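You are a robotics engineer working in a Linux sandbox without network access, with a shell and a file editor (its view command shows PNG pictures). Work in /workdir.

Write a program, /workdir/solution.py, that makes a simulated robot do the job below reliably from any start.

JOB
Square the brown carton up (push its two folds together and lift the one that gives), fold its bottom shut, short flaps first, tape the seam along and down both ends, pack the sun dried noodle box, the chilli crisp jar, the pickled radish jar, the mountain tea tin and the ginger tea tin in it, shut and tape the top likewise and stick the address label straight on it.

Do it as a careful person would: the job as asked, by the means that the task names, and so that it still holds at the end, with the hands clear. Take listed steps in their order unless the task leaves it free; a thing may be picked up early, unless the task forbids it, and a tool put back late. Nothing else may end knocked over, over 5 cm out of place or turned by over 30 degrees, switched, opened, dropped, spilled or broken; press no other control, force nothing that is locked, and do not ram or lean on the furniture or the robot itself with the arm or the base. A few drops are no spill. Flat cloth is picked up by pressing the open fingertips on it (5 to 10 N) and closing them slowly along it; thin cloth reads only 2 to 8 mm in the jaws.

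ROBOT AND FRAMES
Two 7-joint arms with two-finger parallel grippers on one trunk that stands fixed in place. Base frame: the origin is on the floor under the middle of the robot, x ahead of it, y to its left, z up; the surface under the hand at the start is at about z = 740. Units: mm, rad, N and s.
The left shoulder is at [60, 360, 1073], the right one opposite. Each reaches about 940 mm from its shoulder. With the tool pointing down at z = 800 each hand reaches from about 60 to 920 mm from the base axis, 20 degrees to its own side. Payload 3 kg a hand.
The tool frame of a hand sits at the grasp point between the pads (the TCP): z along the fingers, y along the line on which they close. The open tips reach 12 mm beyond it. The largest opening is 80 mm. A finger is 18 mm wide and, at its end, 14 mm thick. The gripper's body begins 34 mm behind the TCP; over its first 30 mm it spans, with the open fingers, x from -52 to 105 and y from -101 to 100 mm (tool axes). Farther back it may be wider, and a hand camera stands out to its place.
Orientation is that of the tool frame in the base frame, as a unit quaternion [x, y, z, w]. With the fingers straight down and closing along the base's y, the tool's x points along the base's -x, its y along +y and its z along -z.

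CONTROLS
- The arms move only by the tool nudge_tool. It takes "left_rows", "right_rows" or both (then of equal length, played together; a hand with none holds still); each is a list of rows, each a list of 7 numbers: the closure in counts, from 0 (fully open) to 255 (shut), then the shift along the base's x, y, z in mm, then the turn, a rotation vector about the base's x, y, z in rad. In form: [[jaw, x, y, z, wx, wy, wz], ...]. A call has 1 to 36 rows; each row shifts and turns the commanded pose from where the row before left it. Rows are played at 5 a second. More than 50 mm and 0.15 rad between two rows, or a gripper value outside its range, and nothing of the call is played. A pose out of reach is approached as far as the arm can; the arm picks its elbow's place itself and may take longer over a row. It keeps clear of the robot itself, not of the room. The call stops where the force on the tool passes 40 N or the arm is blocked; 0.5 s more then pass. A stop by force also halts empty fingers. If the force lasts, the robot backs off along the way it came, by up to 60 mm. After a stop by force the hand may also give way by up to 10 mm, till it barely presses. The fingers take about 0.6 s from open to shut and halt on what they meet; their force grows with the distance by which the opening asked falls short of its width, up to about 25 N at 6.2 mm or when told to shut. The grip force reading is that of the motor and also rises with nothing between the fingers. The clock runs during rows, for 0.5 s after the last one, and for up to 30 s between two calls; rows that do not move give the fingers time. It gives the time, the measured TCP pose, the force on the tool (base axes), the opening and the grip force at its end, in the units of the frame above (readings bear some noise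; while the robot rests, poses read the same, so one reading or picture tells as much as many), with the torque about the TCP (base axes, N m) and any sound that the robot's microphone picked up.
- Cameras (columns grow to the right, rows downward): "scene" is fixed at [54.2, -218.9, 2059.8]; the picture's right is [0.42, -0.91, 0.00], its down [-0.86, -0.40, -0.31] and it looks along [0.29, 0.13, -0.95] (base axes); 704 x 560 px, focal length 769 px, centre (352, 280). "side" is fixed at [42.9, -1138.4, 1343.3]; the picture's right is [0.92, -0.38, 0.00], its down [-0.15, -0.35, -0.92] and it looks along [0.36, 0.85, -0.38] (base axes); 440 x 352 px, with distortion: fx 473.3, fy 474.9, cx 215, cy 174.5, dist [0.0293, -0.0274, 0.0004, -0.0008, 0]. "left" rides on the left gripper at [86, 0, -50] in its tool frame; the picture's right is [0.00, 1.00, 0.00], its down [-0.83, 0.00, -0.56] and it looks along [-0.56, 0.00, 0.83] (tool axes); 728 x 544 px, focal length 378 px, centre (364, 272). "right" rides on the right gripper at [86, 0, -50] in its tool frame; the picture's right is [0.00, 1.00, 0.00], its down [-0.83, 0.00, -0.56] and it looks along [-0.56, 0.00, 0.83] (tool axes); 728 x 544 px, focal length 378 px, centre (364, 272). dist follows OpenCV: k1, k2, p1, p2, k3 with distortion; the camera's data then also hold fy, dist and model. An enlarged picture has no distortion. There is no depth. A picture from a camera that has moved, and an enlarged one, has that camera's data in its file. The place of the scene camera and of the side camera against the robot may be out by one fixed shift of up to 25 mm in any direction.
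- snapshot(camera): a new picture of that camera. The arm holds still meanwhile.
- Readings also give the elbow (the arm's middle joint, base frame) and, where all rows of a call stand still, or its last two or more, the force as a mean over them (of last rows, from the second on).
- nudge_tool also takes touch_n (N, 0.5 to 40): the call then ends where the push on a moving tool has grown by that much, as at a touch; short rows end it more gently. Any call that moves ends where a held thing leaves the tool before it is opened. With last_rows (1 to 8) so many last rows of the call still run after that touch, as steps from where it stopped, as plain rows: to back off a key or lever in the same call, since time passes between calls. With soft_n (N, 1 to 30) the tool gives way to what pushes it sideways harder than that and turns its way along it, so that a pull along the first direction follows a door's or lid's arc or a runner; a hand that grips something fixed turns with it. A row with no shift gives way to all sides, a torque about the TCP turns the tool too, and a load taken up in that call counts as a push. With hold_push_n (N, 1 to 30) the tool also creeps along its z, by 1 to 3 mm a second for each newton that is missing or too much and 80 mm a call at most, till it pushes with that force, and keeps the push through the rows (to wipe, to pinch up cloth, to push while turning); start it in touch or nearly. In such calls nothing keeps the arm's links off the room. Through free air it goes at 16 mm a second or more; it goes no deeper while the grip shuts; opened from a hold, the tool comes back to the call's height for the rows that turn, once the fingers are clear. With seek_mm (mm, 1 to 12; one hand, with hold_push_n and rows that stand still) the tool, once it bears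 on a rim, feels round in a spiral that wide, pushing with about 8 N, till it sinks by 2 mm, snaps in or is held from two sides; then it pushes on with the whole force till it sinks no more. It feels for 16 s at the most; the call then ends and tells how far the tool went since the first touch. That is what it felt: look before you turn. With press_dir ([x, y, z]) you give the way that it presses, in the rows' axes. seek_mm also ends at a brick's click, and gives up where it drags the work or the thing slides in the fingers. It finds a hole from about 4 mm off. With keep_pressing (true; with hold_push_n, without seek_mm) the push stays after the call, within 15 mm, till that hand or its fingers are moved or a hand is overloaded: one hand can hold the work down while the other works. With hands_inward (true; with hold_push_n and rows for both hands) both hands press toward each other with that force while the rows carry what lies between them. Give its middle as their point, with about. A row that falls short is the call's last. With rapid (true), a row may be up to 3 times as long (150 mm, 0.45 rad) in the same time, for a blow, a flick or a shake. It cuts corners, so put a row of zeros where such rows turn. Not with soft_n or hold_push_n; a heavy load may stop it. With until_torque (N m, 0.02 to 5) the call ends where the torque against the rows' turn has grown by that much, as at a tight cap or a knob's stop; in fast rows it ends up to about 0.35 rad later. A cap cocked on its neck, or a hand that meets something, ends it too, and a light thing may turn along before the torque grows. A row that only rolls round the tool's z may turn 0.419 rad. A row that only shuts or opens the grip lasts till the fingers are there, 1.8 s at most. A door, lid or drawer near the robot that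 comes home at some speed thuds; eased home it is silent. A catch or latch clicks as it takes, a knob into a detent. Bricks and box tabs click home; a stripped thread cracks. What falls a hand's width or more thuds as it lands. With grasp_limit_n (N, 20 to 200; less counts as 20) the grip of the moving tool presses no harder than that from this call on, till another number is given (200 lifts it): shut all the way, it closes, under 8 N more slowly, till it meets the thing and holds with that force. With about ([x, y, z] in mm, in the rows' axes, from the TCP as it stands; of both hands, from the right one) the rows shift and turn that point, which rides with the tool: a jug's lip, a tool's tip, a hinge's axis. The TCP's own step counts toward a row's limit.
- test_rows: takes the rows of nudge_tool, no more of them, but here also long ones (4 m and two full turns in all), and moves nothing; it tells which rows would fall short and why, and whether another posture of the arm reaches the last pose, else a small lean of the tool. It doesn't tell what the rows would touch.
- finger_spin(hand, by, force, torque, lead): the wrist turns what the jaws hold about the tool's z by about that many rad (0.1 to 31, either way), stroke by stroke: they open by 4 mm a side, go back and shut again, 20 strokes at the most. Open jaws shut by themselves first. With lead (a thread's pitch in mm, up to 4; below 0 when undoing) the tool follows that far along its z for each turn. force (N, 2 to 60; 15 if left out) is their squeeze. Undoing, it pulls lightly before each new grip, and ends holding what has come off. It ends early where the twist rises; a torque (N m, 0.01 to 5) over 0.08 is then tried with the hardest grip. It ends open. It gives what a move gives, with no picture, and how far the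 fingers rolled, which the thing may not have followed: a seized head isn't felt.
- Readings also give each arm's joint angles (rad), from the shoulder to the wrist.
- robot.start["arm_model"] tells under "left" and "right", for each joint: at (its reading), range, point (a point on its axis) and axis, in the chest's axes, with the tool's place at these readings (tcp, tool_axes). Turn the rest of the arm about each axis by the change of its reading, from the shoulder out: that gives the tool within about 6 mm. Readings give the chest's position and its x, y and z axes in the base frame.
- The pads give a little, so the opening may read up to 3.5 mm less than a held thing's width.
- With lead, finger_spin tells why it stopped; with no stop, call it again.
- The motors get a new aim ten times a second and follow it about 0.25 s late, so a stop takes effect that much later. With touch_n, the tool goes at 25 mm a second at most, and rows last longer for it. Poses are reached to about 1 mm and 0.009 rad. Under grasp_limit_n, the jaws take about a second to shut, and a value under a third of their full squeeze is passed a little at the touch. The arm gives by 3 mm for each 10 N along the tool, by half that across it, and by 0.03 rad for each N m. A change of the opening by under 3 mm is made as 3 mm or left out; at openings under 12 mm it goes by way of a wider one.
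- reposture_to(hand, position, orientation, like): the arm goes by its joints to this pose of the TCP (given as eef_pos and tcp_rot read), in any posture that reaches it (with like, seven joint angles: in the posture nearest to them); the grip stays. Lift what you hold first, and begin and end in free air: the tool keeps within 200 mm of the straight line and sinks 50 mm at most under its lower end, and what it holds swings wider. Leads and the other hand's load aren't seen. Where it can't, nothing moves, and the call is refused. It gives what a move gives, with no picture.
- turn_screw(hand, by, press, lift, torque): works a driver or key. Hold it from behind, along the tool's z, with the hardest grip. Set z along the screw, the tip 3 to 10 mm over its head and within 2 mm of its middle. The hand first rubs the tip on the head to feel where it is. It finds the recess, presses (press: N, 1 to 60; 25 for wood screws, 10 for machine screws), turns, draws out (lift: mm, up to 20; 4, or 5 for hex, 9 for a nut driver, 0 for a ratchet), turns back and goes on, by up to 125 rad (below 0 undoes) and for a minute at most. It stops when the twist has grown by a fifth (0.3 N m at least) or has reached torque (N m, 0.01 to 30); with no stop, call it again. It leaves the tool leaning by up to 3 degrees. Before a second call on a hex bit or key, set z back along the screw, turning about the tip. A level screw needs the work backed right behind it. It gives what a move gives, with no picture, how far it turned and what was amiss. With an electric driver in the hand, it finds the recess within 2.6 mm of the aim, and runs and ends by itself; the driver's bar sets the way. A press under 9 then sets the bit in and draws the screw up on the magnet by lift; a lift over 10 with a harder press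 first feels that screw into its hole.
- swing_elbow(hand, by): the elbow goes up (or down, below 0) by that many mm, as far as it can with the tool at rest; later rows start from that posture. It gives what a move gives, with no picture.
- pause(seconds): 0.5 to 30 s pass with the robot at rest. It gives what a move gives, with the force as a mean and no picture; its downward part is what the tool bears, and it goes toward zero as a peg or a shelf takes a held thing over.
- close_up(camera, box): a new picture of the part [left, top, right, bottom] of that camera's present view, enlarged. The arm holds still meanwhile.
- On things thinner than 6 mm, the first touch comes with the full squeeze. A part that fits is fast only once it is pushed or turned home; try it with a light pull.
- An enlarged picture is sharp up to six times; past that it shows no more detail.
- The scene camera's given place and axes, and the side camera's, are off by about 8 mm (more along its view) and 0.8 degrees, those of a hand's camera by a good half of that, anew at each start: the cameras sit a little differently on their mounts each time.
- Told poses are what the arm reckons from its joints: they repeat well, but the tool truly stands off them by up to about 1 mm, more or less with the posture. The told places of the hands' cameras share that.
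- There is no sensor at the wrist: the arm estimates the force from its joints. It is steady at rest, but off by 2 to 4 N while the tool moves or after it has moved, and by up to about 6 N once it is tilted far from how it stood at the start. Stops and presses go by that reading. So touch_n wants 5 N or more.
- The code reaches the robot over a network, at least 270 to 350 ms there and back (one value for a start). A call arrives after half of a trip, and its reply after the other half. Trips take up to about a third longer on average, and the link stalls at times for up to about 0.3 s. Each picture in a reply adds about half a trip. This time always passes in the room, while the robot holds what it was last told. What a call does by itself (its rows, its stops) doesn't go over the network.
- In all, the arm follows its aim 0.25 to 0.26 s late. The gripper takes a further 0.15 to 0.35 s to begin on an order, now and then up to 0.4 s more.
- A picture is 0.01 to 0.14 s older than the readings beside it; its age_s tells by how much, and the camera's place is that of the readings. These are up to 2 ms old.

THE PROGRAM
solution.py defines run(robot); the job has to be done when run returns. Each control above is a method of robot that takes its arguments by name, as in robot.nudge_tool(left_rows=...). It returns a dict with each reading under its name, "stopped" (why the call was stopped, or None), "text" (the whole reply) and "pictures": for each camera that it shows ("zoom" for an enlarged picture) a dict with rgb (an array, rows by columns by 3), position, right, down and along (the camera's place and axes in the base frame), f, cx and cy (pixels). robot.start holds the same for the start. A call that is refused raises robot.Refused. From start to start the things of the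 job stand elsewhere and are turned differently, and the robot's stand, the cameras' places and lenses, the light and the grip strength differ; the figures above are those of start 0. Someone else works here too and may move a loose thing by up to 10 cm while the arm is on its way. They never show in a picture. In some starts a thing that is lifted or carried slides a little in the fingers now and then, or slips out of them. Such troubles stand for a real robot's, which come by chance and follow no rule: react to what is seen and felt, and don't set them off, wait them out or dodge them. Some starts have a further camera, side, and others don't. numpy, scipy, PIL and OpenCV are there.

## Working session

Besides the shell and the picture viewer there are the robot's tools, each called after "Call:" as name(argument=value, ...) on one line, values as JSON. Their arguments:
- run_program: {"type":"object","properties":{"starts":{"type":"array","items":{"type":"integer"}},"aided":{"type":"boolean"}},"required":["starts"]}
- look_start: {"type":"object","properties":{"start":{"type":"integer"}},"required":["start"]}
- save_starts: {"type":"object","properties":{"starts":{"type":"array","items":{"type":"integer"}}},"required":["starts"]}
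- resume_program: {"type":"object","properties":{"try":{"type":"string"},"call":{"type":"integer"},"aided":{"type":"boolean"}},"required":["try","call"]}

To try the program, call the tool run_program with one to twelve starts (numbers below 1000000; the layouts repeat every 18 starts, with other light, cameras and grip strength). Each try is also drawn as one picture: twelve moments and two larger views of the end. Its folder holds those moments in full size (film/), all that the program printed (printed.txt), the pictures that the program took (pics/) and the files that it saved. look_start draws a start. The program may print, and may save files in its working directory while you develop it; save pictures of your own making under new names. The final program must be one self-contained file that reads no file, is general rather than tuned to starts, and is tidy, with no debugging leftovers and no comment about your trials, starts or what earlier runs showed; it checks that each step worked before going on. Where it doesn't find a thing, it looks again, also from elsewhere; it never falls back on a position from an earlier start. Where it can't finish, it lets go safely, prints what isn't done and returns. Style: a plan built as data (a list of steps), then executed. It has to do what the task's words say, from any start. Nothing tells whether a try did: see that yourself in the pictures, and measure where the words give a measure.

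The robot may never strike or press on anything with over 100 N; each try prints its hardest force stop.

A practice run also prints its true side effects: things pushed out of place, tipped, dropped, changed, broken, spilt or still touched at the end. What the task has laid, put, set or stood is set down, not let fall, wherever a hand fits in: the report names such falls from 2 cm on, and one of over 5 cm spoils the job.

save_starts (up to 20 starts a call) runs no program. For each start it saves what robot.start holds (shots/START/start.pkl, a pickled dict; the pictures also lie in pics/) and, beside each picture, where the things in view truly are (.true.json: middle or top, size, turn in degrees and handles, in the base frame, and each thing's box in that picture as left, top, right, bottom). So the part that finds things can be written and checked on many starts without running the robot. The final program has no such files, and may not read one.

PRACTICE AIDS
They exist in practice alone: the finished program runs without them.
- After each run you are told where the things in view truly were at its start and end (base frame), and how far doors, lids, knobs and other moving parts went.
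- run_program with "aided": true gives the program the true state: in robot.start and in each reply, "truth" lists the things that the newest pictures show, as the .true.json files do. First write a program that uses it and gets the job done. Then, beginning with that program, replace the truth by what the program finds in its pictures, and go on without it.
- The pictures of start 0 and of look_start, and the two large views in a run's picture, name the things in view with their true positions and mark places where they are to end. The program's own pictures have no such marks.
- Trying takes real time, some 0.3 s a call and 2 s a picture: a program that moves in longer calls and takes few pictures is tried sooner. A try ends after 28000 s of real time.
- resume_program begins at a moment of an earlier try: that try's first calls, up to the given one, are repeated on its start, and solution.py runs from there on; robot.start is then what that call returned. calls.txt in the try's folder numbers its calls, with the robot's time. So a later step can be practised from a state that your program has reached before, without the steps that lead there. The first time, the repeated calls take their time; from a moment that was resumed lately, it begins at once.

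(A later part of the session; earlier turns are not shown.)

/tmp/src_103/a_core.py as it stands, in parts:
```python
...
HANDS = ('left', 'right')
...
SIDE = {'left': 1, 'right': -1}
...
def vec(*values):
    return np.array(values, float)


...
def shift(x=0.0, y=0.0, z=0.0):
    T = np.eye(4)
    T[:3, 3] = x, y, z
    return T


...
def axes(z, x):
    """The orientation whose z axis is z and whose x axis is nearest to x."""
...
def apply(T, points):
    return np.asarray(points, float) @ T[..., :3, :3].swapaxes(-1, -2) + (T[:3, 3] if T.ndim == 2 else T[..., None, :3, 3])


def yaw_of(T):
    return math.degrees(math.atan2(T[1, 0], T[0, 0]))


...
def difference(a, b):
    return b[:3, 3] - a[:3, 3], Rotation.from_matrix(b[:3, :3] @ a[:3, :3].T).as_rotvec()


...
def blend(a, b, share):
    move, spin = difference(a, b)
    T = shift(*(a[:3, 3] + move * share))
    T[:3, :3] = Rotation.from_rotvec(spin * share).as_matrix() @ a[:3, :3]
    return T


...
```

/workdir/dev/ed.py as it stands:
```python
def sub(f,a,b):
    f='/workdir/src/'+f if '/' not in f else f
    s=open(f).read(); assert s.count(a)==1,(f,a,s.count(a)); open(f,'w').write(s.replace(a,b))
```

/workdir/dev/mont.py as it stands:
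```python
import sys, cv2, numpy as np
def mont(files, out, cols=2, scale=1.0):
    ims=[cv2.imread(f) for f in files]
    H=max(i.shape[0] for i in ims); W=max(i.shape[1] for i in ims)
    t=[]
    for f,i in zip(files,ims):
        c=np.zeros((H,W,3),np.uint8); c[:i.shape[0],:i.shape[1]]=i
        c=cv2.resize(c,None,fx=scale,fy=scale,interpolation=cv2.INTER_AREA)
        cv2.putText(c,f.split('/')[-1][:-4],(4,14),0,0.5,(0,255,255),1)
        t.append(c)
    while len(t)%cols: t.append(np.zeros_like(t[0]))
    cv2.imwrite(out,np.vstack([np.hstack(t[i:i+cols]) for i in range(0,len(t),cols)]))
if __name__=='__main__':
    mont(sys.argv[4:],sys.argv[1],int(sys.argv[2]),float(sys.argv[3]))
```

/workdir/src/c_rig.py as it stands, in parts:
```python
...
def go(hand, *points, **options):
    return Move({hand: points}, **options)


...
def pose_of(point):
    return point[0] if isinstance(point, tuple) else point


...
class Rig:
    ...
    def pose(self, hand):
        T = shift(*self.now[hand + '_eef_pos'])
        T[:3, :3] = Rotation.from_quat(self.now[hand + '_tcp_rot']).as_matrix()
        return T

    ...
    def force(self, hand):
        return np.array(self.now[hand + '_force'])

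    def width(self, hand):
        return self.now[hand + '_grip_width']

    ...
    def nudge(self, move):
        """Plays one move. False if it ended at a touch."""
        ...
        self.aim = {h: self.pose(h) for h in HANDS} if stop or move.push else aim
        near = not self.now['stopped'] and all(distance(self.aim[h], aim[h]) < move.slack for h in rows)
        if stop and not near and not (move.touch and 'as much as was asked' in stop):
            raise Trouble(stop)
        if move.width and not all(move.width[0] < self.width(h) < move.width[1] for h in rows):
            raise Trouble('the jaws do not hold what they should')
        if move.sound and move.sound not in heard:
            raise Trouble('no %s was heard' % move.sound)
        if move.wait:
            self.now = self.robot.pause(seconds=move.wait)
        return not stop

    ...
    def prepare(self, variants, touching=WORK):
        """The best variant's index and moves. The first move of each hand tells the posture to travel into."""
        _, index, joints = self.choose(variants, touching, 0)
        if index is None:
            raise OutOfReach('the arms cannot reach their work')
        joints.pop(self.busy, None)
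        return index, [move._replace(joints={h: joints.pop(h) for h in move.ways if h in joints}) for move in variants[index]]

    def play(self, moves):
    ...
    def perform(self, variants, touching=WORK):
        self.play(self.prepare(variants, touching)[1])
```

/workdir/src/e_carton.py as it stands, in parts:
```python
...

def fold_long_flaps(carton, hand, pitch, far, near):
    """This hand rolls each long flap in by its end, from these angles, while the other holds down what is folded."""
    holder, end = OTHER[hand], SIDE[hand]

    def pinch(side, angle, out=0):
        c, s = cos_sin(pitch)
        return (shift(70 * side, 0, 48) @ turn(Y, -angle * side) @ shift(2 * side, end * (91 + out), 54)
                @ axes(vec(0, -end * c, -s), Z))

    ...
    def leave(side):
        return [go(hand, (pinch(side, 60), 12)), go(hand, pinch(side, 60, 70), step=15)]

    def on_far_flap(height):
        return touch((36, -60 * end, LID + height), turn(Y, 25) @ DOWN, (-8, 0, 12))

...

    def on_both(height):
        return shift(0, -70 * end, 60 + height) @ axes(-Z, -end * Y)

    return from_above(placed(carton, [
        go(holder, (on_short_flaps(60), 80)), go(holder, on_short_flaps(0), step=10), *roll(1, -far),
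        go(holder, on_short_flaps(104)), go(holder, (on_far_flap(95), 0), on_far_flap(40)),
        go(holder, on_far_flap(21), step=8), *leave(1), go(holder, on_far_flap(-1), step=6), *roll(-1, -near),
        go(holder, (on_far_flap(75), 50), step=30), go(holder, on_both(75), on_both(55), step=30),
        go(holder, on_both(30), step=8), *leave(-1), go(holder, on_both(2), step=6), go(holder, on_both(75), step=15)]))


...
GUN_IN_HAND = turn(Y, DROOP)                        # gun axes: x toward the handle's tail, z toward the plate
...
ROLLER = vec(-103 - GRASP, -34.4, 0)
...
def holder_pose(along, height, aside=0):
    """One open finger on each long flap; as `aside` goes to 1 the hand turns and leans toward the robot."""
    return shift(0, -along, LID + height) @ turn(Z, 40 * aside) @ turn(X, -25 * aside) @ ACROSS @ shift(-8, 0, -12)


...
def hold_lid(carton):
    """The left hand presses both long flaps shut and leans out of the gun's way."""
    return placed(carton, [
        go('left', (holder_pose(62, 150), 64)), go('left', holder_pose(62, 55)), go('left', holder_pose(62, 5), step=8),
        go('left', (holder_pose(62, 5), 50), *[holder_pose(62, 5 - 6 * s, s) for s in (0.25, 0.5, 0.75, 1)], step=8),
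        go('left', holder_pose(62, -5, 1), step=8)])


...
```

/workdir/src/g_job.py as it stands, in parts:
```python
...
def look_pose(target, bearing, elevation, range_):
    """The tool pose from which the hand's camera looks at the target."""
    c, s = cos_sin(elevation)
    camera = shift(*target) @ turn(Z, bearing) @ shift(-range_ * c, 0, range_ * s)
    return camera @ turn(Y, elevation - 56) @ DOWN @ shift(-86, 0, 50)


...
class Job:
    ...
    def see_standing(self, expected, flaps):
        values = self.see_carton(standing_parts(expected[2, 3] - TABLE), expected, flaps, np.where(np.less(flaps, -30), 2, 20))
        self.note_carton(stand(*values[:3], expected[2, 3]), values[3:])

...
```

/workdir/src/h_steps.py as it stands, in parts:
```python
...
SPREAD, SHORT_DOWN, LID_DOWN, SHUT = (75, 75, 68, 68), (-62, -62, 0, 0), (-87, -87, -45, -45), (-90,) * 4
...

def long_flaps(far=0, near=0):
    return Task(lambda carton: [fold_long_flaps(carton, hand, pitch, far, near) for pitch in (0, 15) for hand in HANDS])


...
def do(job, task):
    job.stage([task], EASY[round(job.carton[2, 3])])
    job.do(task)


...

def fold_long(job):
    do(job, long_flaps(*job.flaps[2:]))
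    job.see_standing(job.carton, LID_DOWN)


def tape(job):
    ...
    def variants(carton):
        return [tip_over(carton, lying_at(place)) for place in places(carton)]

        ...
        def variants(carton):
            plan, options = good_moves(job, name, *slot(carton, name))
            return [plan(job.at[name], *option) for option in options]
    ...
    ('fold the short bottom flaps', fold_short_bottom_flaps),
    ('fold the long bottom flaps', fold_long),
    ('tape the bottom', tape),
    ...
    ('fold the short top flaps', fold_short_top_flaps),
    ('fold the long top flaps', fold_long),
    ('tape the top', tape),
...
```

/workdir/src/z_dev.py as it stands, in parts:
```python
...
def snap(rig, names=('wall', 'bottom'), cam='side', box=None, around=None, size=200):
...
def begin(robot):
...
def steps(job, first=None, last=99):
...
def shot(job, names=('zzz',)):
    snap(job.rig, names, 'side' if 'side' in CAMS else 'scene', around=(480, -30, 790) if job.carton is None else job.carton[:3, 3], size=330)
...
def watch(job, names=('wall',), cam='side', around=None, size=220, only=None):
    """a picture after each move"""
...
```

View /workdir/pics/m.png

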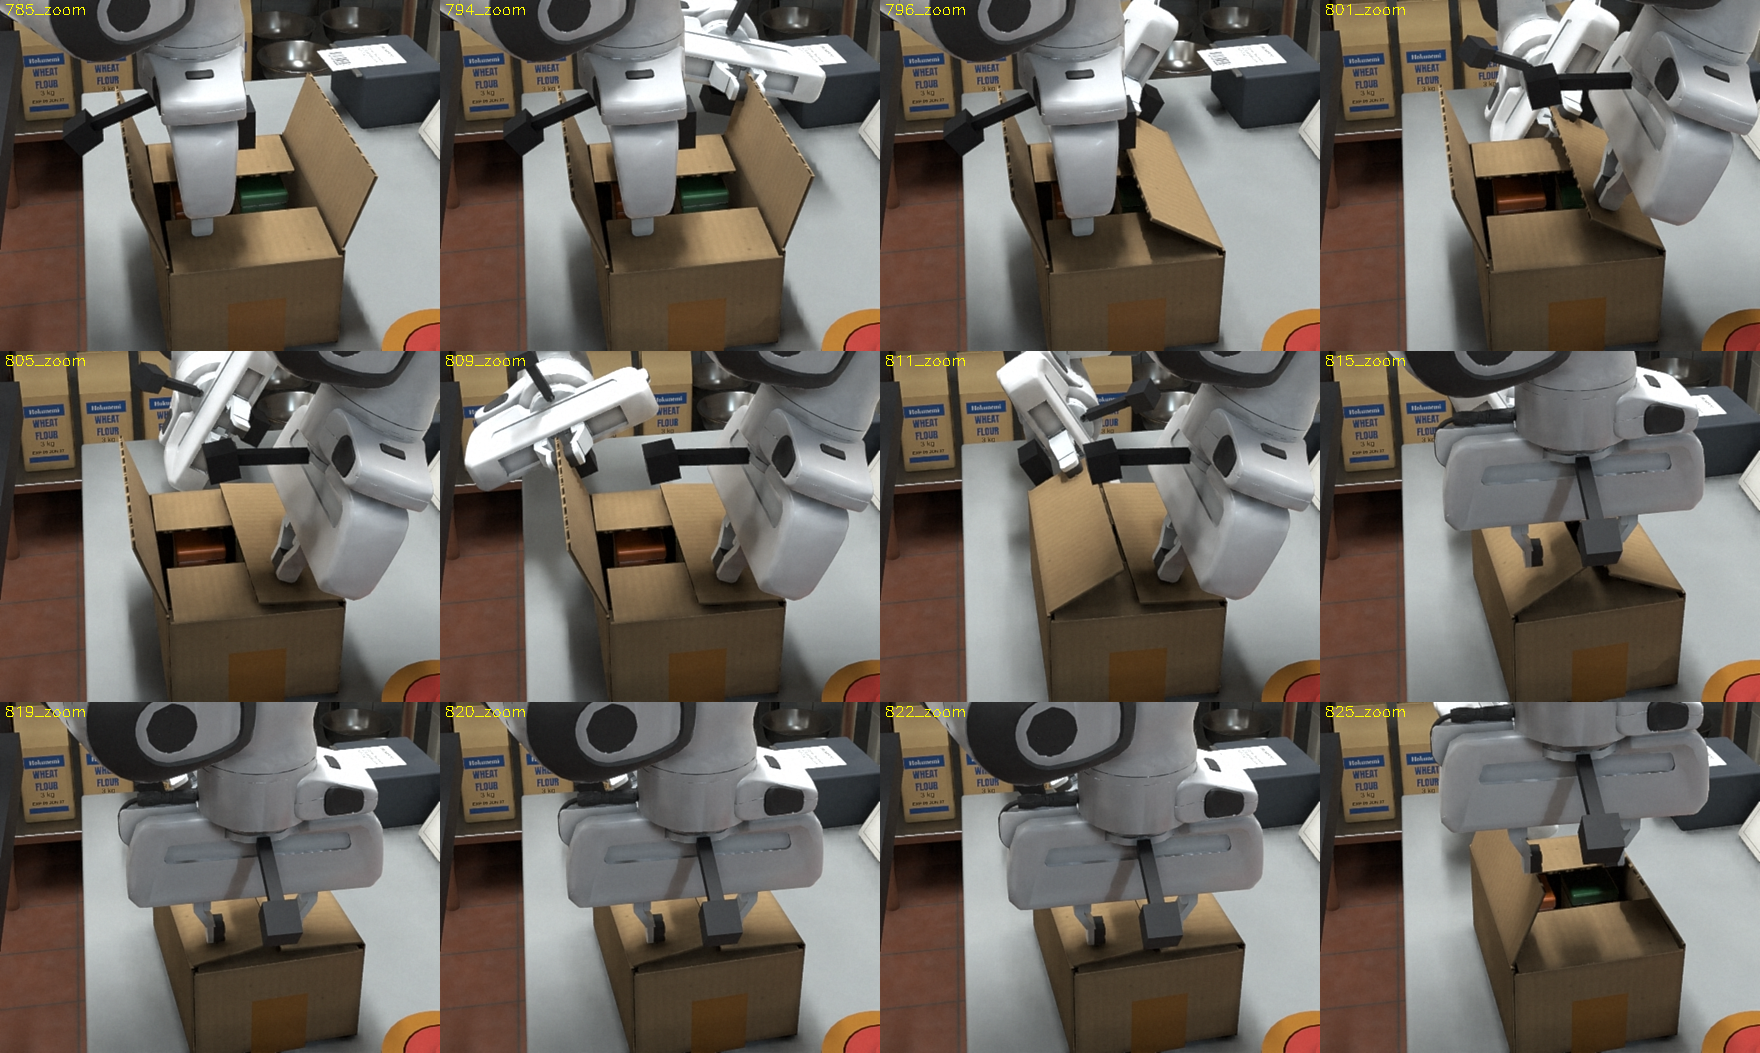

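```bash
cd /workdir; cat > /tmp/e.py <<'E'
exec(open('/workdir/dev/ed.py').read())
sub('e_carton.py', '''    def on_both(height):
        return shift(0, -70 * end, 60 + height) @ axes(-Z, -end * Y)
''', '''    def on_both(height, aside=0):
        return shift(aside, -70 * end, 60 + height) @ axes(-Z, -end * Y)
''')
sub('e_carton.py', '''        go(holder, (on_far_flap(75), 50), step=30), go(holder, on_both(75), on_both(55), step=30),
        go(holder, on_both(30), step=8), *leave(-1), go(holder, on_both(2), step=6), go(holder, on_both(75), step=15)]))
''', '''        go(holder, on_far_flap(80), step=30), go(holder, (on_both(85, 10), 80), on_both(68, 10), step=30),
        go(holder, on_both(48, 10), (on_both(40, 5), 66), (on_both(30), 50), step=5, guard=18), *leave(-1),
        go(holder, on_both(-1), step=6, wait=crease), go(holder, on_both(75), step=15)]))
''')
sub('e_carton.py', "def fold_long_flaps(carton, hand, pitch, far, near):", "def fold_long_flaps(carton, hand, pitch, far, near, crease):")
sub('h_steps.py', "def long_flaps(far=0, near=0):", "def long_flaps(far=0, near=0, crease=0):")
sub('h_steps.py', "fold_long_flaps(carton, hand, pitch, far, near)", "fold_long_flaps(carton, hand, pitch, far, near, crease)")
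sub('h_steps.py', "def fold_long(job):\n    do(job, long_flaps(*job.flaps[2:]))", "def fold_long(job, crease):\n    do(job, long_flaps(*job.flaps[2:], crease))")
sub('h_steps.py', "('fold the long bottom flaps', fold_long),", "('fold the long bottom flaps', fold_long, 10),")
sub('h_steps.py', "('fold the long top flaps', fold_long),", "('fold the long top flaps', fold_long, 60),")
sub('c_rig.py', '''        if move.wait:
            self.now = self.robot.pause(seconds=move.wait)
''', '''        for _ in range(math.ceil(move.wait / 30)):
            self.now = self.robot.pause(seconds=min(move.wait, 30))
''')
sub('e_carton.py', '''        go('left', (holder_pose(62, 150), 64)), go('left', holder_pose(62, 55)), go('left', holder_pose(62, 5), step=8),
        go('left', (holder_pose(62, 5), 50), *[holder_pose(62, 5 - 6 * s, s) for s in (0.25, 0.5, 0.75, 1)], step=8),''',
'''        go('left', (holder_pose(62, 150), 80)), go('left', holder_pose(62, 70)),
        go('left', holder_pose(62, 40), (holder_pose(62, 25), 64), (holder_pose(62, 8), 50), step=5, guard=20),
        go('left', *[holder_pose(62, 5 - 6 * s, s) for s in (0, 0.25, 0.5, 0.75, 1)], step=8),''')
E
python3 /tmp/e.py; cat > /tmp/t.py <<'E'
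def run(robot):
    job = begin(robot); rig = job.rig; spy = rig.robot
    task = long_flaps(*job.flaps[2:], 60); index, moves = rig.prepare(task.variants(job.carton)); print('variant', index, len(moves))
    holder = list(moves[0].ways)[0]
    def look():
        T = snap(rig, ('top',), 'side', around=job.carton[:3, 3] + 60 * Z, size=200)
        if 'brown carton back wall' in T and 'brown carton' in T: print('     at', (vec(*T['brown carton']['centre']) + T['brown carton back wall']['centre']) / 2, T['brown carton']['yaw'], 'F', rig.force(holder), 'z', rig.pose(holder)[2, 3])
    try:
        rig.play(moves[:-8]); look(); rig.play(moves[-8:-5]); look(); rig.play(moves[-5:-3]); look(); rig.nudge(moves[-3]._replace(wait=3)); look()
        low = pose_of(moves[-4].ways[holder][-1])
        rig.nudge(go(holder, (shift(z=80) @ low, 80), wait=1)); rig.nudge(go(holder, shift(z=44) @ low, (shift(z=30) @ low, 64), (shift(z=12) @ low, 50), step=5, guard=20))
        rig.nudge(go(holder, low, step=6, wait=60)); look(); rig.nudge(moves[-3]._replace(wait=3)); look()
    except Trouble as e: print(e); look(); return
    rig.play(moves[-2:]); job.see_standing(job.carton, LID_DOWN)
    if not steps(job, 21, 21): return
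    if not steps(job, 22, 22): return
    watch(job, ('label',), around=job.carton[:3, 3] + 70 * Z, size=150)
    if not steps(job, 23, 23): return
    del rig.nudge
    steps(job, 24, 25); shot(job, ('label',))
_attempt = attempt
def attempt(job, text, step, *a):
    try: step(job, *a); return True
    except Trouble as e: print('FAILED', text, e); shot(job, ('top',)); return False
E
python3 dev/mk.py 105:47:20 99 /tmp/t.py
```

```text
105_start47 call 716 t 1515.6 ['side', 'scene']
```

Call:
resume_program(try="105_start47", call=716, aided=true)

```text
start 47: the program ran to its end; ended at 2054 s after 228 calls; force stops 0; side effects: none; picture: runs/107_start47/film.png
truly, at the start (base frame, mm): sun dried noodle box middle [630.0, -45.0, 760.0], turned -90.0 degrees; brown carton inside top [336.0, -52.0, 813.0], turned -90.0 degrees; chilli crisp jar middle [311.0, 208.0, 772.0], turned -33.0 degrees; pickled radish jar middle [332.0, 110.0, 772.0], turned 99.0 degrees; mountain tea tin middle [460.0, 184.0, 774.0], turned -88.0 degrees; ginger tea tin middle [518.0, 116.0, 774.0], turned -79.0 degrees; address label middle [625.0, 143.0, 815.0], turned -86.0 degrees; carton leaflet middle [774.0, -150.0, 873.0], turned -90.0 degrees; label feeder middle [658.0, 145.0, 777.0], turned -86.0 degrees; red tape gun middle [500.0, -369.0, 769.0], turned 7.0 degrees; brown carton back top flap middle [462.0, -192.0, 751.0], turned to 0.0 degrees (shut 90.0, open 0.0); brown carton right top flap middle [458.0, -222.0, 744.0], turned to -0.0 degrees (shut 90.0, open 0.0); brown carton back wall middle [378.0, -192.0, 751.0], turned to 178.0 degrees (shut 90.0, open 0.0); brown carton right wall middle [378.0, -222.0, 744.0], turned to 2.0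 degrees (shut 90.0, open 0.0); brown carton front top flap middle [461.0, -52.0, 742.0], turned to 0.0 degrees (shut 90.0, open 0.0); brown carton left top flap middle [457.0, -22.0, 748.0], turned to 0.0 degrees (shut 90.0, open 0.0)
truly, at the end (base frame, mm): brown carton middle [495.0, -171.0, 790.0], turned -100.0 degrees; mountain tea tin middle [467.0, -114.0, 781.0], turned -99.0 degrees; ginger tea tin middle [405.0, -102.0, 781.0], turned -100.0 degrees; address label middle [458.0, -165.0, 840.0], turned 170.0 degrees
truly, parts that move: brown carton back top flap turns from 90 (shut) to 0 (open) degrees: 0 at the start, -22.4 to 90.4 on the way, 90.2 at the end; brown carton right top flap turns from 90 (shut) to 0 (open) degrees: -0 at the start, -0 to 91.6 on the way, 89.9 at the end; brown carton back wall turns from 90 (shut) to 0 (open) degrees: 178 at the start, 88.6 to 178 on the way, 88.7 at the end; brown carton right wall turns from 90 (shut) to 0 (open) degrees: 2 at the start, 2 to 91.4 on the way, 91.3 at the end; brown carton front top flap turns from 90 (shut) to 0 (open) degrees: 0 at the start, -19.1 to 90.3 on the way, 90.2 at the end; brown carton left top flap turns from 90 (shut) to 0 (open) degrees: 0 at the start, 0 to 90.6 on the way, 89.9 at the end; brown carton right bottom flap turns from 90 (shut) to 0 (open) degrees: 89.7 at the start, 89.7 to 89.7 on the way, 89.7 at the end; brown carton back bottom flap turns from 90 (shut) to 0 (open) degrees: 90 at the start, 90 to 90 on the way, 90 at the end
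90. ] -1.0 {'back bottom': 90, 'back top': 90, 'back': 89, 'front top': 90, 'left bottom': 90, 'left top': 90, 'left': 91, 'right bottom': 90, 'right top': 90, 'right': 91}
   label [ 436.4 -175.3  -91.1    0.9] Sight(values=array([ 437.1, -174.6,  -91.3]), support=np.float64(0.7751937984496124)) [-0.7 33.7] -0.2015515087084907
906 r [ 310 -550 1170] F[-1  2 -2] w80 [-0.2 -0.9 -0.4  2.5 -0.3  1.5 -0.4]
907 l [ 545   41 1157] F[ 0 -1 -3] w80 [ 0.6  0.1  0.   1.8 -0.1  1.3 -0.6]
908 l [ 437 -184 1091] F[-1  0 -3] w80 [ 0.9  0.3  0.   1.6 -0.   1.2 -0.6]
910 l [ 437 -185 1089] F[-1  1 -1] w80
911 l [ 436 -185  913] F[-1  1 -1] w0
912 l [ 437 -185  868] F[-1 -1 -1] w0
913 l [ 437 -185  854] F[ 0 -1  1] w0
914 l [ 437 -185  852] F[-2  1  4] w0
915 l [ 438 -133  852] F[-5 -6  7] w0
916 l [ 438 -128  865] F[-1 -1 -1] w0
917 l [ 438 -182  865] F[ 0  1 -1] w0
918 l [ 438 -182  852] F[-1  0  1] w0
919 l [ 438 -182  852] F[-2  1  5] w0
920 l [ 437 -218  852] F[0 4 4] w0
921 l [ 435 -220  866] F[-2 -1 -3] w0
922 l [ 436 -186  867] F[-2 -1 -2] w30
923 l [ 436 -186  853] F[-1  0 -1] w30
924 l [ 436 -186  852] F[-3  2  6] w30
925 l [ 438 -132  852] F[-2 -5  5] w30
926 l [ 438 -128  865] F[ 0 -2 -2] w30
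927 l [ 437 -182  864] F[-2 -1 -2] w30
928 l [ 438 -182  853] F[-3  1  3] w30
929 l [ 438 -182  853] F[-4  1  4] w30
930 l [ 437 -217  852] F[0 6 8] w30
931 l [ 434 -220  865] F[ 0  0 -1] w30
932 l [ 434 -219 1087] F[-1  0 -1] w30
933 l [ 304  -56 1136] F[-1  1 -1] w30 [ 0.9 -0.2  0.1  2.2  0.   1.2  0.1]
934 l [ 304  -56 1137] F[0 1 0] w80
936 l [ 382  470 1179] F[-1 -2 -2] w80 [ 0.  -0.7 -0.3  2.4 -0.2  1.4 -0.3]
937 l [ 310  550 1170] F[ 0 -2 -2] w80 [-0.2 -0.9 -0.4  2.5 -0.3  1.5 -0.4]
938 r [ 304 -293 1136] F[-1 -1 -1] w80 [ 0.  -1.   0.2  2.7  0.2  1.5 -0.8]
939 r [ 304 -293 1137] F[-2  1 -2] w80
940 track: label (unseen) off -332 111 -76
940 carton [ 403.4 -174.6   -1.1] -> [ 424.5 -159.8  -10.8  -90.1  -90.   -91.   -90.8] s0.70 true [ 424.5 -156.5  790. ] -10.0 {'back bottom': 90, 'back top': 90, 'back': 89, 'front top': 90, 'left bottom': 90, 'left top': 90, 'left': 91, 'right bottom': 90, 'right top': 90, 'right': 91}
   label [ 456.9 -165.9 -100.8    0.8] Sight(values=array([ 457.5, -164.9, -100.2]), support=np.float64(0.784)) [-1.2 33.4] 0.5298825737342554
941 SNAP 
== 25 take the hands away (call 941)
942 r [ 310 -550 1170] F[-2  3  0] w80 [-0.2 -0.8 -0.4  2.5 -0.3  1.5 -0.4]
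943 SNAP 
== end (call 943)
944 SNAP address label [458.0, -165.0, 840.0] y170.0 t0
```

```bash
cd /workdir; head -75 runs/107_start47/printed.txt | cut -c1-190; P=runs/107_start47/pics; ls $P/*zoom.png | wc -l; python3 dev/mont.py pics/m.png 4 1 $(ls -v $P/*zoom.png | tail -16)
```

```text
variant 0 27
742 SNAP back t 58; front t 31; left t 88; right t 87
     at [ 403.  -173.5  790.5] -91.0 F [-1.1 -1.2 -1.8] z 936.6
746 SNAP back t 57; front t 58; left t 88; right t 88
     at [ 402.5 -173.   790. ] -91.0 F [0.7 0.9 2.7] z 881.4
751 SNAP back t 89; front t 89; left t 90; right t 90
     at [ 402.5 -173.   790. ] -91.0 F [-1.4 -1.7  9.3] z 852.7
754 SNAP back t 35; front t 34; left t 87; right t 87
     at [ 402.5 -173.   790. ] -91.0 F [-0.2 -0.1 -1.7] z 925.4
761 SNAP back t 90; front t 89; left t 90; right t 90
     at [ 402.5 -173.   790. ] -91.0 F [1.  1.2 9.4] z 852.1
764 SNAP back t 36; front t 35; left t 87; right t 87
     at [ 402.5 -173.   790. ] -91.0 F [ 0.   0.2 -0.6] z 926.0
777 carton [ 402.1 -177.2   -0. ] -> [ 402.8 -175.6   -1.   -87.1  -87.   -40.6  -42.5] s0.58 true [ 402.5 -173.   790. ] -1.0 {'back bottom': 90, 'back top': 36, 'back': 89, 'front top': 35
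== 21 tape the top (call 777)
    score 0.15 #0
809 r [407  54 965] F[-1  2 -6] w23 heard: rip, snap, rip, snap, rip
811 r [ 405  -41 1029] F[-1  0 10] w22 heard: rip
815 r [ 402 -278 1034] F[ 2  0 10] w22 heard: rip, rip, rip, rip, rip
818 r [ 399 -344 1028] F[-1 -3 -5] w22 heard: rip
820 r [ 398 -440  896] F[ -1 -13   1] w22 heard: rip, rip, snap, rip
821 r [ 399 -366  960] F[ 0 -6 -5] w22 heard: snap
846 carton [ 402.8 -175.6   -1. ] -> [ 403.4 -175.4   -1.3  -90.1  -90.   -90.9  -90.4] s0.63 true [ 403. -172.  790.] -1.0 {'back bottom': 90, 'back top': 90, 'back': 89, 'front top': 90, '
847 SNAP 
== end (call 847)
== 22 peel the label off (call 847)
862 SNAP 
== end (call 862)
== 23 stick it on the lid (call 862)
863 l [ 586   76 1092] F[-1  2 -3] w0 [ 0.5 -0.1 -0.   2.3 -0.8  0.4 -2.2]
864 l [ 556    4 1087] F[ 0  1 -1] w0 [ 0.6 -0.   0.1  2.2 -0.2  0.5 -1.5]
865 l [ 505  -76 1082] F[ 0  2 -2] w0 [ 0.9  0.  -0.2  2.2  0.4  0.5 -0.7]
866 l [ 439 -163 1090] F[ 0  1 -1] w0 [ 1.1  0.1 -0.3  2.1  1.   0.6  0.1]
867 l [ 439 -162 1089] F[0 0 0] w0
868 l [ 439 -162  990] F[-2  2 -1] w0
869 SNAP address label [437.0, -194.0, 951.0] y179.0 t52
870 l [ 439 -162  934] F[-1  0  0] w0
871 SNAP address label [438.0, -194.0, 896.0] y179.0 t52
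872 l [ 439 -133  866] F[ 1 -2  0] w0
873 SNAP address label [437.0, -179.0, 853.0] y179.0 t1
874 r [ 402 -390 1133] F[-1 -1 -1] w80 [-0.2 -0.7 -0.   2.5  0.3  1.3 -1.2]
875 r [ 437 -269 1090] F[-1  1  0] w80 [-0.2 -0.5  0.2  2.6  0.7  1.2 -1.9]
877 r [ 436 -271 1090] F[-1  1 -1] w80
878 r [ 436 -270  931] F[0 0 1] w22
879 SNAP address label [437.0, -179.0, 853.0] y179.0 t1
880 r [ 438 -205  866] F[0 0 1] w22
881 SNAP address label [437.0, -179.0, 853.0] y179.0 t1
882 r [ 438 -206  856] F[0 1 0] w22
883 SNAP address label [438.0, -178.0, 853.0] y179.0 t4
884 l [ 439 -133  867] F[-1  1 -2] w12
885 SNAP address label [438.0, -176.0, 851.0] y179.0 t8
886 l [ 439 -106  867] F[-2  0 -2] w12
887 SNAP address label [438.0, -174.0, 840.0] y179.0 t0
888 l [440 -93 920] F[-1 -1 -1] w12
889 SNAP address label [438.0, -174.0, 840.0] y179.0 t0
890 r [ 436 -270  931] F[-1  1 -2] w22
891 SNAP address label [438.0, -174.0, 840.0] y179.0 t0
892 l [ 439  -92 1090] F[-1  0 -1] w12
893 r [ 435 -270 1091] F[ 0  2 -2] w22
894 SNAP 
== end (call 894)
== 24 smooth it down (call 894)
895 r [ 386 -426 1145] F[-1  1  0] w22 [-0.1 -0.7 -0.1  2.5  0.1  1.3 -1. ]
896 r [ 310 -550 1170] F[0 1 1] w22 [-0.2 -0.9 -0.4  2.5 -0.3  1.5 -0.4]
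897 l [ 307  -72 1129] F[-2  1  0] w12 [ 1.  -0.2  0.   2.2  0.1  1.1  0.1]
898 l [ 304  -57 1136] F[ 0 -2 -1] w12 [ 1.  -0.2  0.1  2.2  0.   1.2  0.2]
899 l [ 304  -58 1136] F[ 0 -2  0] w80
901 l [ 403  436 1179] F[-1  2 -1] w80 [ 0.1 -0.7 -0.2  2.4 -0.2  1.4 -0.2]
902 l [ 310  550 1170] F[-2  0  0] w80 [-0.2 -0.8 -0.4  2.5 -0.3  1.5 -0.4]
903 r [ 304 -294 1136] F[-1  2 -1] w22 [ 0.  -1.   0.2  2.7  0.2  1.5 -0.8]
904 r [ 304 -293 1136] F[-1  1 -2] w80
905 track: label (unseen) off -320 181 -85
905 carton [ 403.4 -175.4   -1.3] -> [ 403.4 -174.6   -1.1  -90.1  -90.   -91.2  -90.3] s0.64 true [ 403.  -171.5  790. ] -1.0 {'back bottom': 90, 'back top': 90, 'back': 89, 'front top': 90
   label [ 436.4 -175.3  -91.1    0.9] Sight(values=array([ 437.1, -174.6,  -91.3]), support=np.float64(0.7751937984496124)) [-0.7 33.7] -0.2015515087084907
906 r [ 310 -550 1170] F[-1  2 -2] w80 [-0.2 -0.9 -0.4  2.5 -0.3  1.5 -0.4]
22
```

View /workdir/pics/m.png

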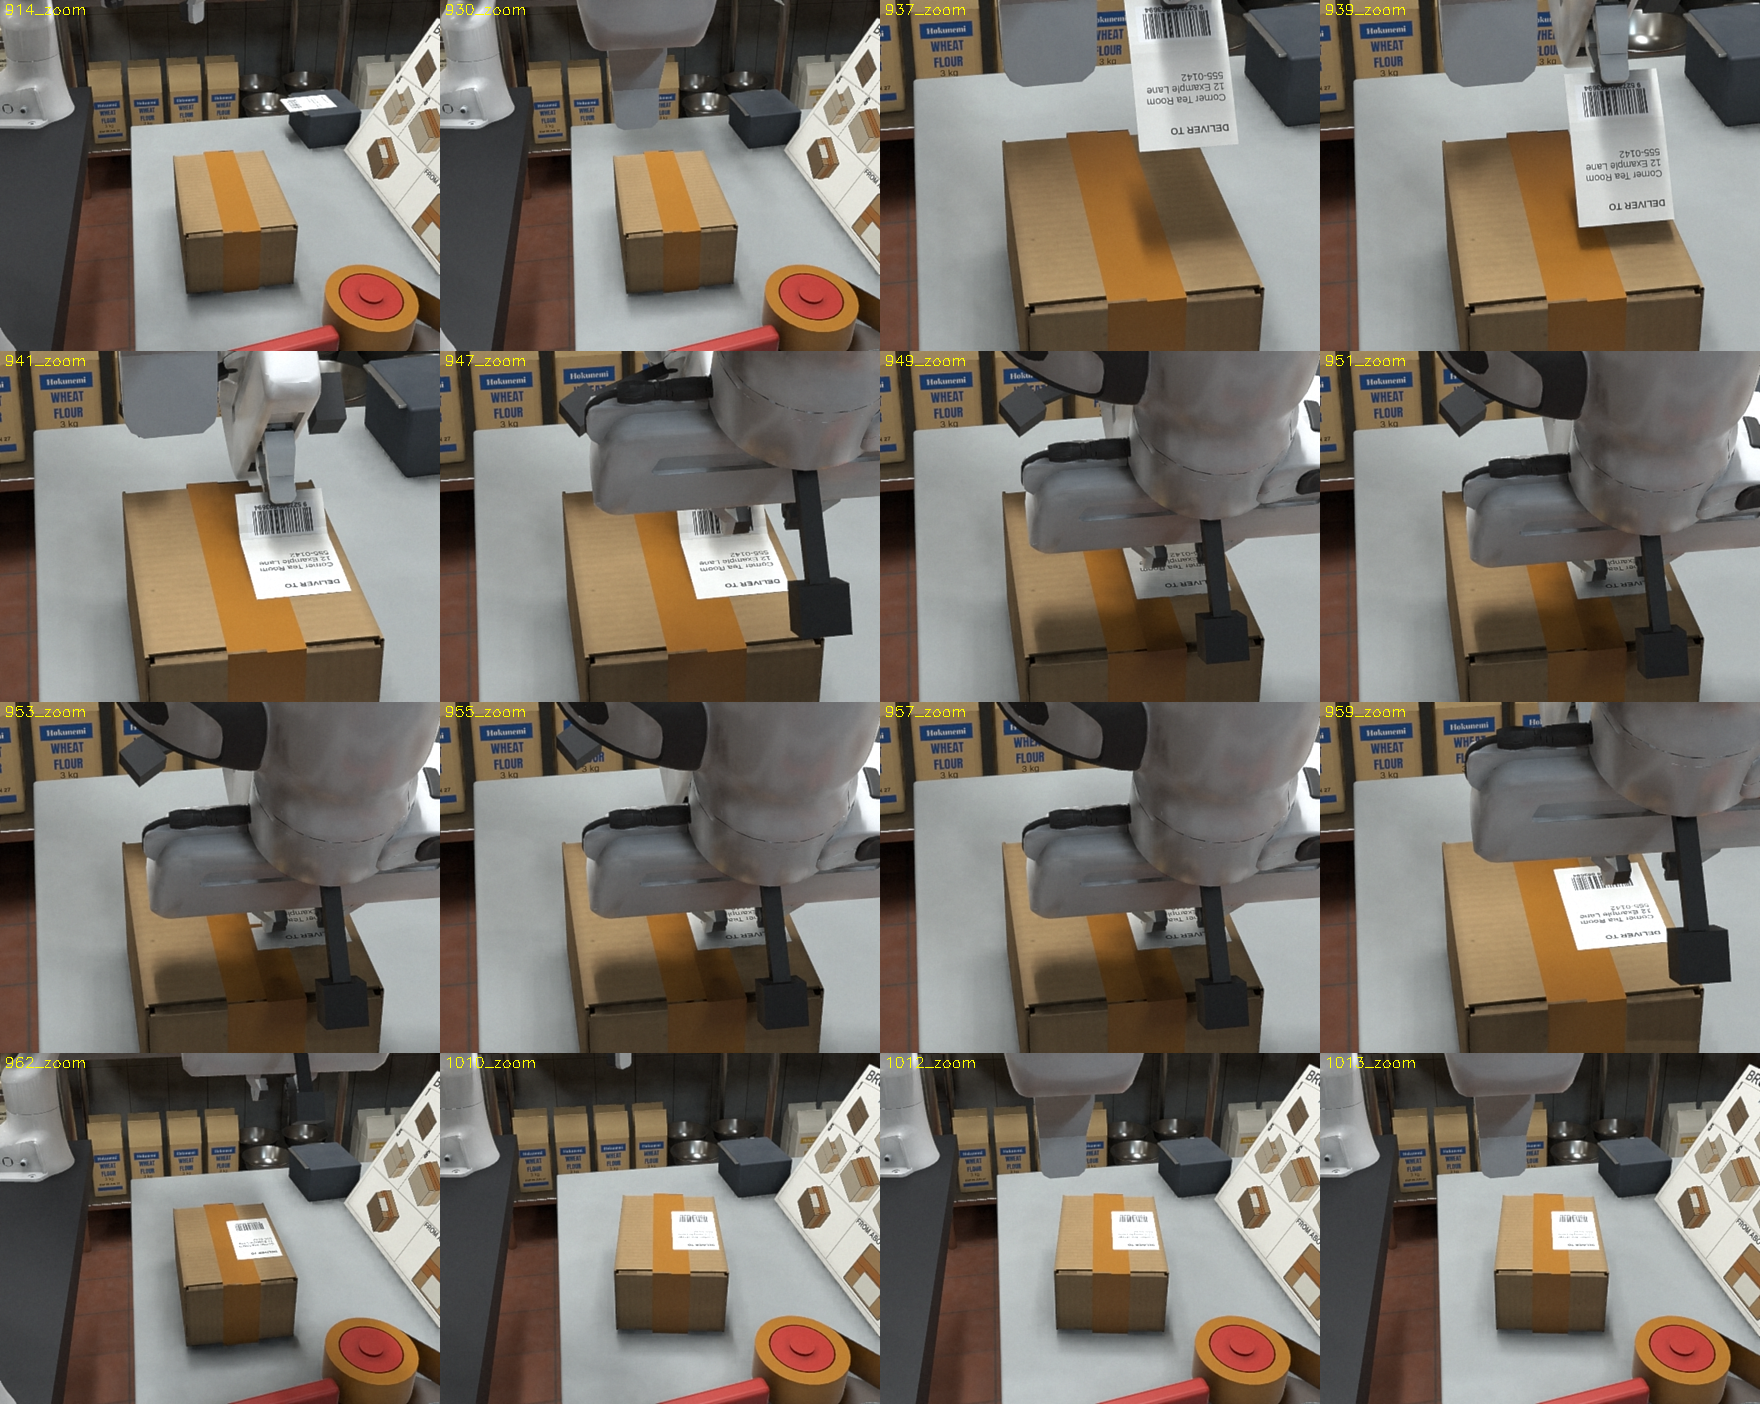

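```bash
cd /workdir; P=runs/107_start47/pics; ls -v $P/*.png | grep -v zoom | tail -12 | tr '\n' ' '; python3 - <<'E'
import cv2,glob,numpy as np,re
P='/workdir/runs/107_start47/pics/'
fs=sorted([f for f in glob.glob(P+'*.png') if 'zoom' not in f],key=lambda f:int(re.findall(r'(\d+)_',f.split('/')[-1])[0]))
L=[f for f in fs if 'left' in f][-1]; R=[f for f in fs if 'right' in f][-1]
ims=[cv2.resize(cv2.imread(f)[130:420,200:540],None,fx=2.5,fy=2.5,interpolation=cv2.INTER_CUBIC) for f in (L,R)]
cv2.imwrite('/workdir/pics/m.png',np.hstack(ims))
E
cat dev/gun.py | head -60; sed -n '805,825p' runs/107_start47/calls.txt
```

```text
runs/107_start47/pics/780_right.png runs/107_start47/pics/838_left.png runs/107_start47/pics/843_right.png runs/107_start47/pics/847_right.png runs/107_start47/pics/855_right.png runs/107_start47/pics/908_left.png runs/107_start47/pics/913_right.png runs/107_start47/pics/923_left.png runs/107_start47/pics/968_left.png runs/107_start47/pics/973_right.png runs/107_start47/pics/1004_left.png runs/107_start47/pics/1009_right.png DROOP = rot(Y, 19); ROLLER = DROOP @ V(-186, -34.4, 0)
def gun(B, v, z, e, u=0):
    R = B.Q @ fzx(X, V(0, *cs(e))) @ DROOP.T
    return B.P(u, v, z) - R @ ROLLER, R
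def gunlook(b, B, cam='side', box=[60, 30, 330, 270]):
    b.snap(cam, ('tape', 'front bottom', 'back bottom'), box=box)
    print('      ', b.T.get('brown carton', {}).get('centre'), 'T', b.last['right_ft_torque'])
805 1792.8 s test_rows
806 1793.8 s nudge_tool
807 1794.8 s nudge_tool
808 1797.2 s nudge_tool
809 1801.9 s nudge_tool
810 1805.1 s nudge_tool
811 1809.9 s nudge_tool
812 1811.5 s nudge_tool
813 1813.6 s nudge_tool
814 1815.0 s nudge_tool
815 1822.0 s nudge_tool
816 1825.2 s nudge_tool
817 1827.0 s nudge_tool
818 1831.4 s nudge_tool
819 1834.4 s nudge_tool
820 1838.6 s nudge_tool
821 1842.0 s nudge_tool
822 1845.2 s nudge_tool
823 1847.0 s nudge_tool
824 1848.6 s nudge_tool
825 1849.6 s nudge_tool
```

View /workdir/pics/m.png

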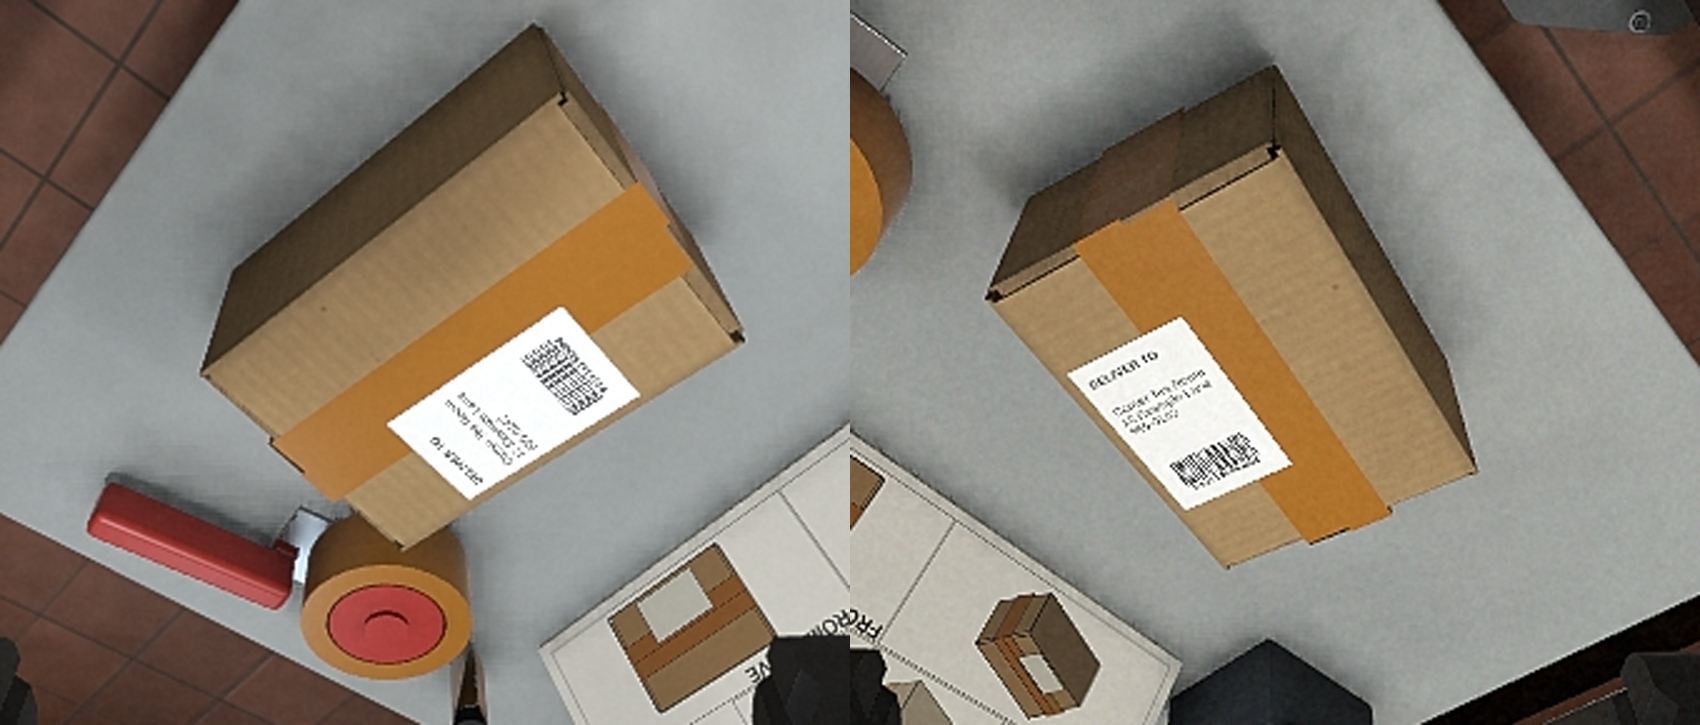

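```bash
cd /workdir; grep -h -B1 -A1 "snap" runs/*/printed.txt | grep -v "^--" | cut -c1-170 | tail -60; grep -l "snap" runs/*/printed.txt | tr '\n' ' '
```

```text
  File "solution.py", line 521, in run
    take_gun(rig, true_gun(rig, (500, -369, 769))); snap(rig, ('tape',), around=(500, -369, 869))
    ~~~~~~~~^^^^^^^^^^^^^^^^^^^^^^^^^^^^^^^^^^^^^^
  File "solution.py", line 555, in true_gun
    T = snap(rig, ('tape',), around=near); t = T['red tape gun']
                                               ~^^^^^^^^^^^^^^^^
137 l [ 424 -204  984] F[-1  1 -3] w50
138 l [ 374  -35 1038] F[0 0 0] w50 heard: rip, snap, thud stopped in row 5 (right hand): the held thing left the tool; the commanded pose is now the measured one
Traceback (most recent call last):
(109, 0, 56) [ 1.9  3.2 -2.9] 0.08 [   0.7 -113.6   -4.2] 22.0 [1.1 1.6 8.8]
219 r [ 401 -300 1040] F[ 2 -2  0] w22 heard: snap
(109, 0, 64) [ 2.2 -1.6 -0.3] -0.39 [   0.1 -116.8   -3. ] 22.0 [1.1 1.7 9. ]
(111, -20, 58) [  1.3 -17.8  18.2] -0.51 [  -1.  -118.3  -15.2] 25.1 true roller [146.8 -24.5] slope 68 carton 4
237 r [ 389 -343 1173] F[ 3  2 -3] w22 heard: snap
238 SNAP back b 90; front b 90; left b 90; right b 90; red tape gun [395.0, -308.0, 1136.0] y79.0 t91
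(112, 0, 44) [ 1.1  2.5 -2.5] -0.29 [  -0.7 -110.7    0.4] 23.2 true roller [119.5  -6.9] slope 47 carton 0
230 r [ 389 -347 1021] F[ 1  0 -4] w23 heard: snap
(112, 0, 48) [ 1.4 -0.1 -3.2] -0.37 [  -0.5 -111.2    0.4] 23.2 true roller [121.8  -8.2] slope 52 carton 0
  File "solution.py", line 688, in run
    rig.nudge(go('right', gun_grasp(gun, 0, 100), step=10)); snap(rig, ('tape',), around=gun[:3, 3] + [0, 0, 100], size=130); in_hand(rig)
    ~~~~~~~~~^^^^^^^^^^^^^^^^^^^^^^^^^^^^^^^^^^^^^^^^^^^^^^
162 r [ 329 -422  964] F[-1 -6  1] w23 heard: rip, rip
163 r [ 350 -352 1028] F[ 1 -2 -3] w23 heard: snap
164 r [ 346 -365 1165] F[ 2  4 -2] w22
367 r [ 306 -384  964] F[ -2 -10  -2] w22 heard: rip, rip
368 r [ 334 -318 1029] F[-1 -8 -4] w22 heard: snap
393 carton [ 408.1 -139.3  -23. ] -> [ 411.7 -138.2  -23.4  -90.1  -90.1  -91.5  -90.1] s0.63 true [ 410.5 -136.5  859. ] -24.0 {'back bottom': 90, 'back': 88, 'front bot
    score 0.15 #0
809 r [407  54 965] F[-1  2 -6] w23 heard: rip, snap, rip, snap, rip
811 r [ 405  -41 1029] F[-1  0 10] w22 heard: rip
818 r [ 399 -344 1028] F[-1 -3 -5] w22 heard: rip
820 r [ 398 -440  896] F[ -1 -13   1] w22 heard: rip, rip, snap, rip
821 r [ 399 -366  960] F[ 0 -6 -5] w22 heard: snap
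846 carton [ 402.8 -175.6   -1. ] -> [ 403.4 -175.4   -1.3  -90.1  -90.   -90.9  -90.4] s0.63 true [ 403. -172.  790.] -1.0 {'back bottom': 90, 'back top': 90, 'back': 89
runs/050_start11/printed.txt runs/054_start11/printed.txt runs/058_start11/printed.txt runs/065_start11/printed.txt runs/068_start11/printed.txt runs/069_start11/printed.txt runs/073_start11/printed.txt runs/074_start11/printed.txt runs/098_start47/printed.txt runs/107_start47/printed.txt 
```

```bash
cd /workdir; cat > /tmp/t.py <<'E'
def inspect(job):
    for hand in HANDS:
        end = SIDE[hand]; target = apply(job.carton, (0, 104 * end, 10))
        try: job.rig.perform([[go(hand, (look_pose(target, yaw_of(job.carton) - 90 * end + a, e, 230), 80))] for e in (35, 45) for a in (0, 25, -25)], ())
        except OutOfReach: print('no look', hand); continue
        job.rig.robot.close_up(camera=hand, box=[224, 160, 504, 384])
def run(robot):
    job = begin(robot); rig = job.rig; spy = rig.robot; plain = rig.nudge; I = np.linalg.inv(job.carton)
    def nudge(move):
        if move.step != 3 or move.sound != 'rip': return plain(move)
        for goal in move.ways['right']:
            a = rig.aim['right']; n = int(np.linalg.norm(difference(a, goal)[0]) / 5.5)
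            for k in range(1, n + 1):
                plain(go('right', blend(a, goal, k / n), step=3))
                r = apply(I @ rig.pose('right') @ GUN_IN_HAND, ROLLER); F = I[:3, :3] @ rig.force('right'); w = rig.width('right'); tq = rig.now['right_ft_torque']
                extra = ''
                if k % 2 == 0:
                    spy.close_up(camera='side', box=[150, 60, 330, 204]); t = spy.T.get('red tape gun')
                    if t: extra = 'gun %s y%s t%s' % ((np.linalg.inv(rig.pose('right')) @ np.r_[t['centre'], 1])[:3], t.get('yaw'), t.get('tilt'))
                print('   roller', r, 'F', F, 'w', w, 'T', np.round(tq, 2).tolist(), extra)
    rig.nudge = nudge
    try: tape(job)
    except Trouble as e: print(e); return
    del rig.nudge
    inspect(job)
E
python3 dev/mk.py 107:47:21 99 /tmp/t.py
```

```text
107_start47 call 777 t 1739.1 ['side', 'scene']
```

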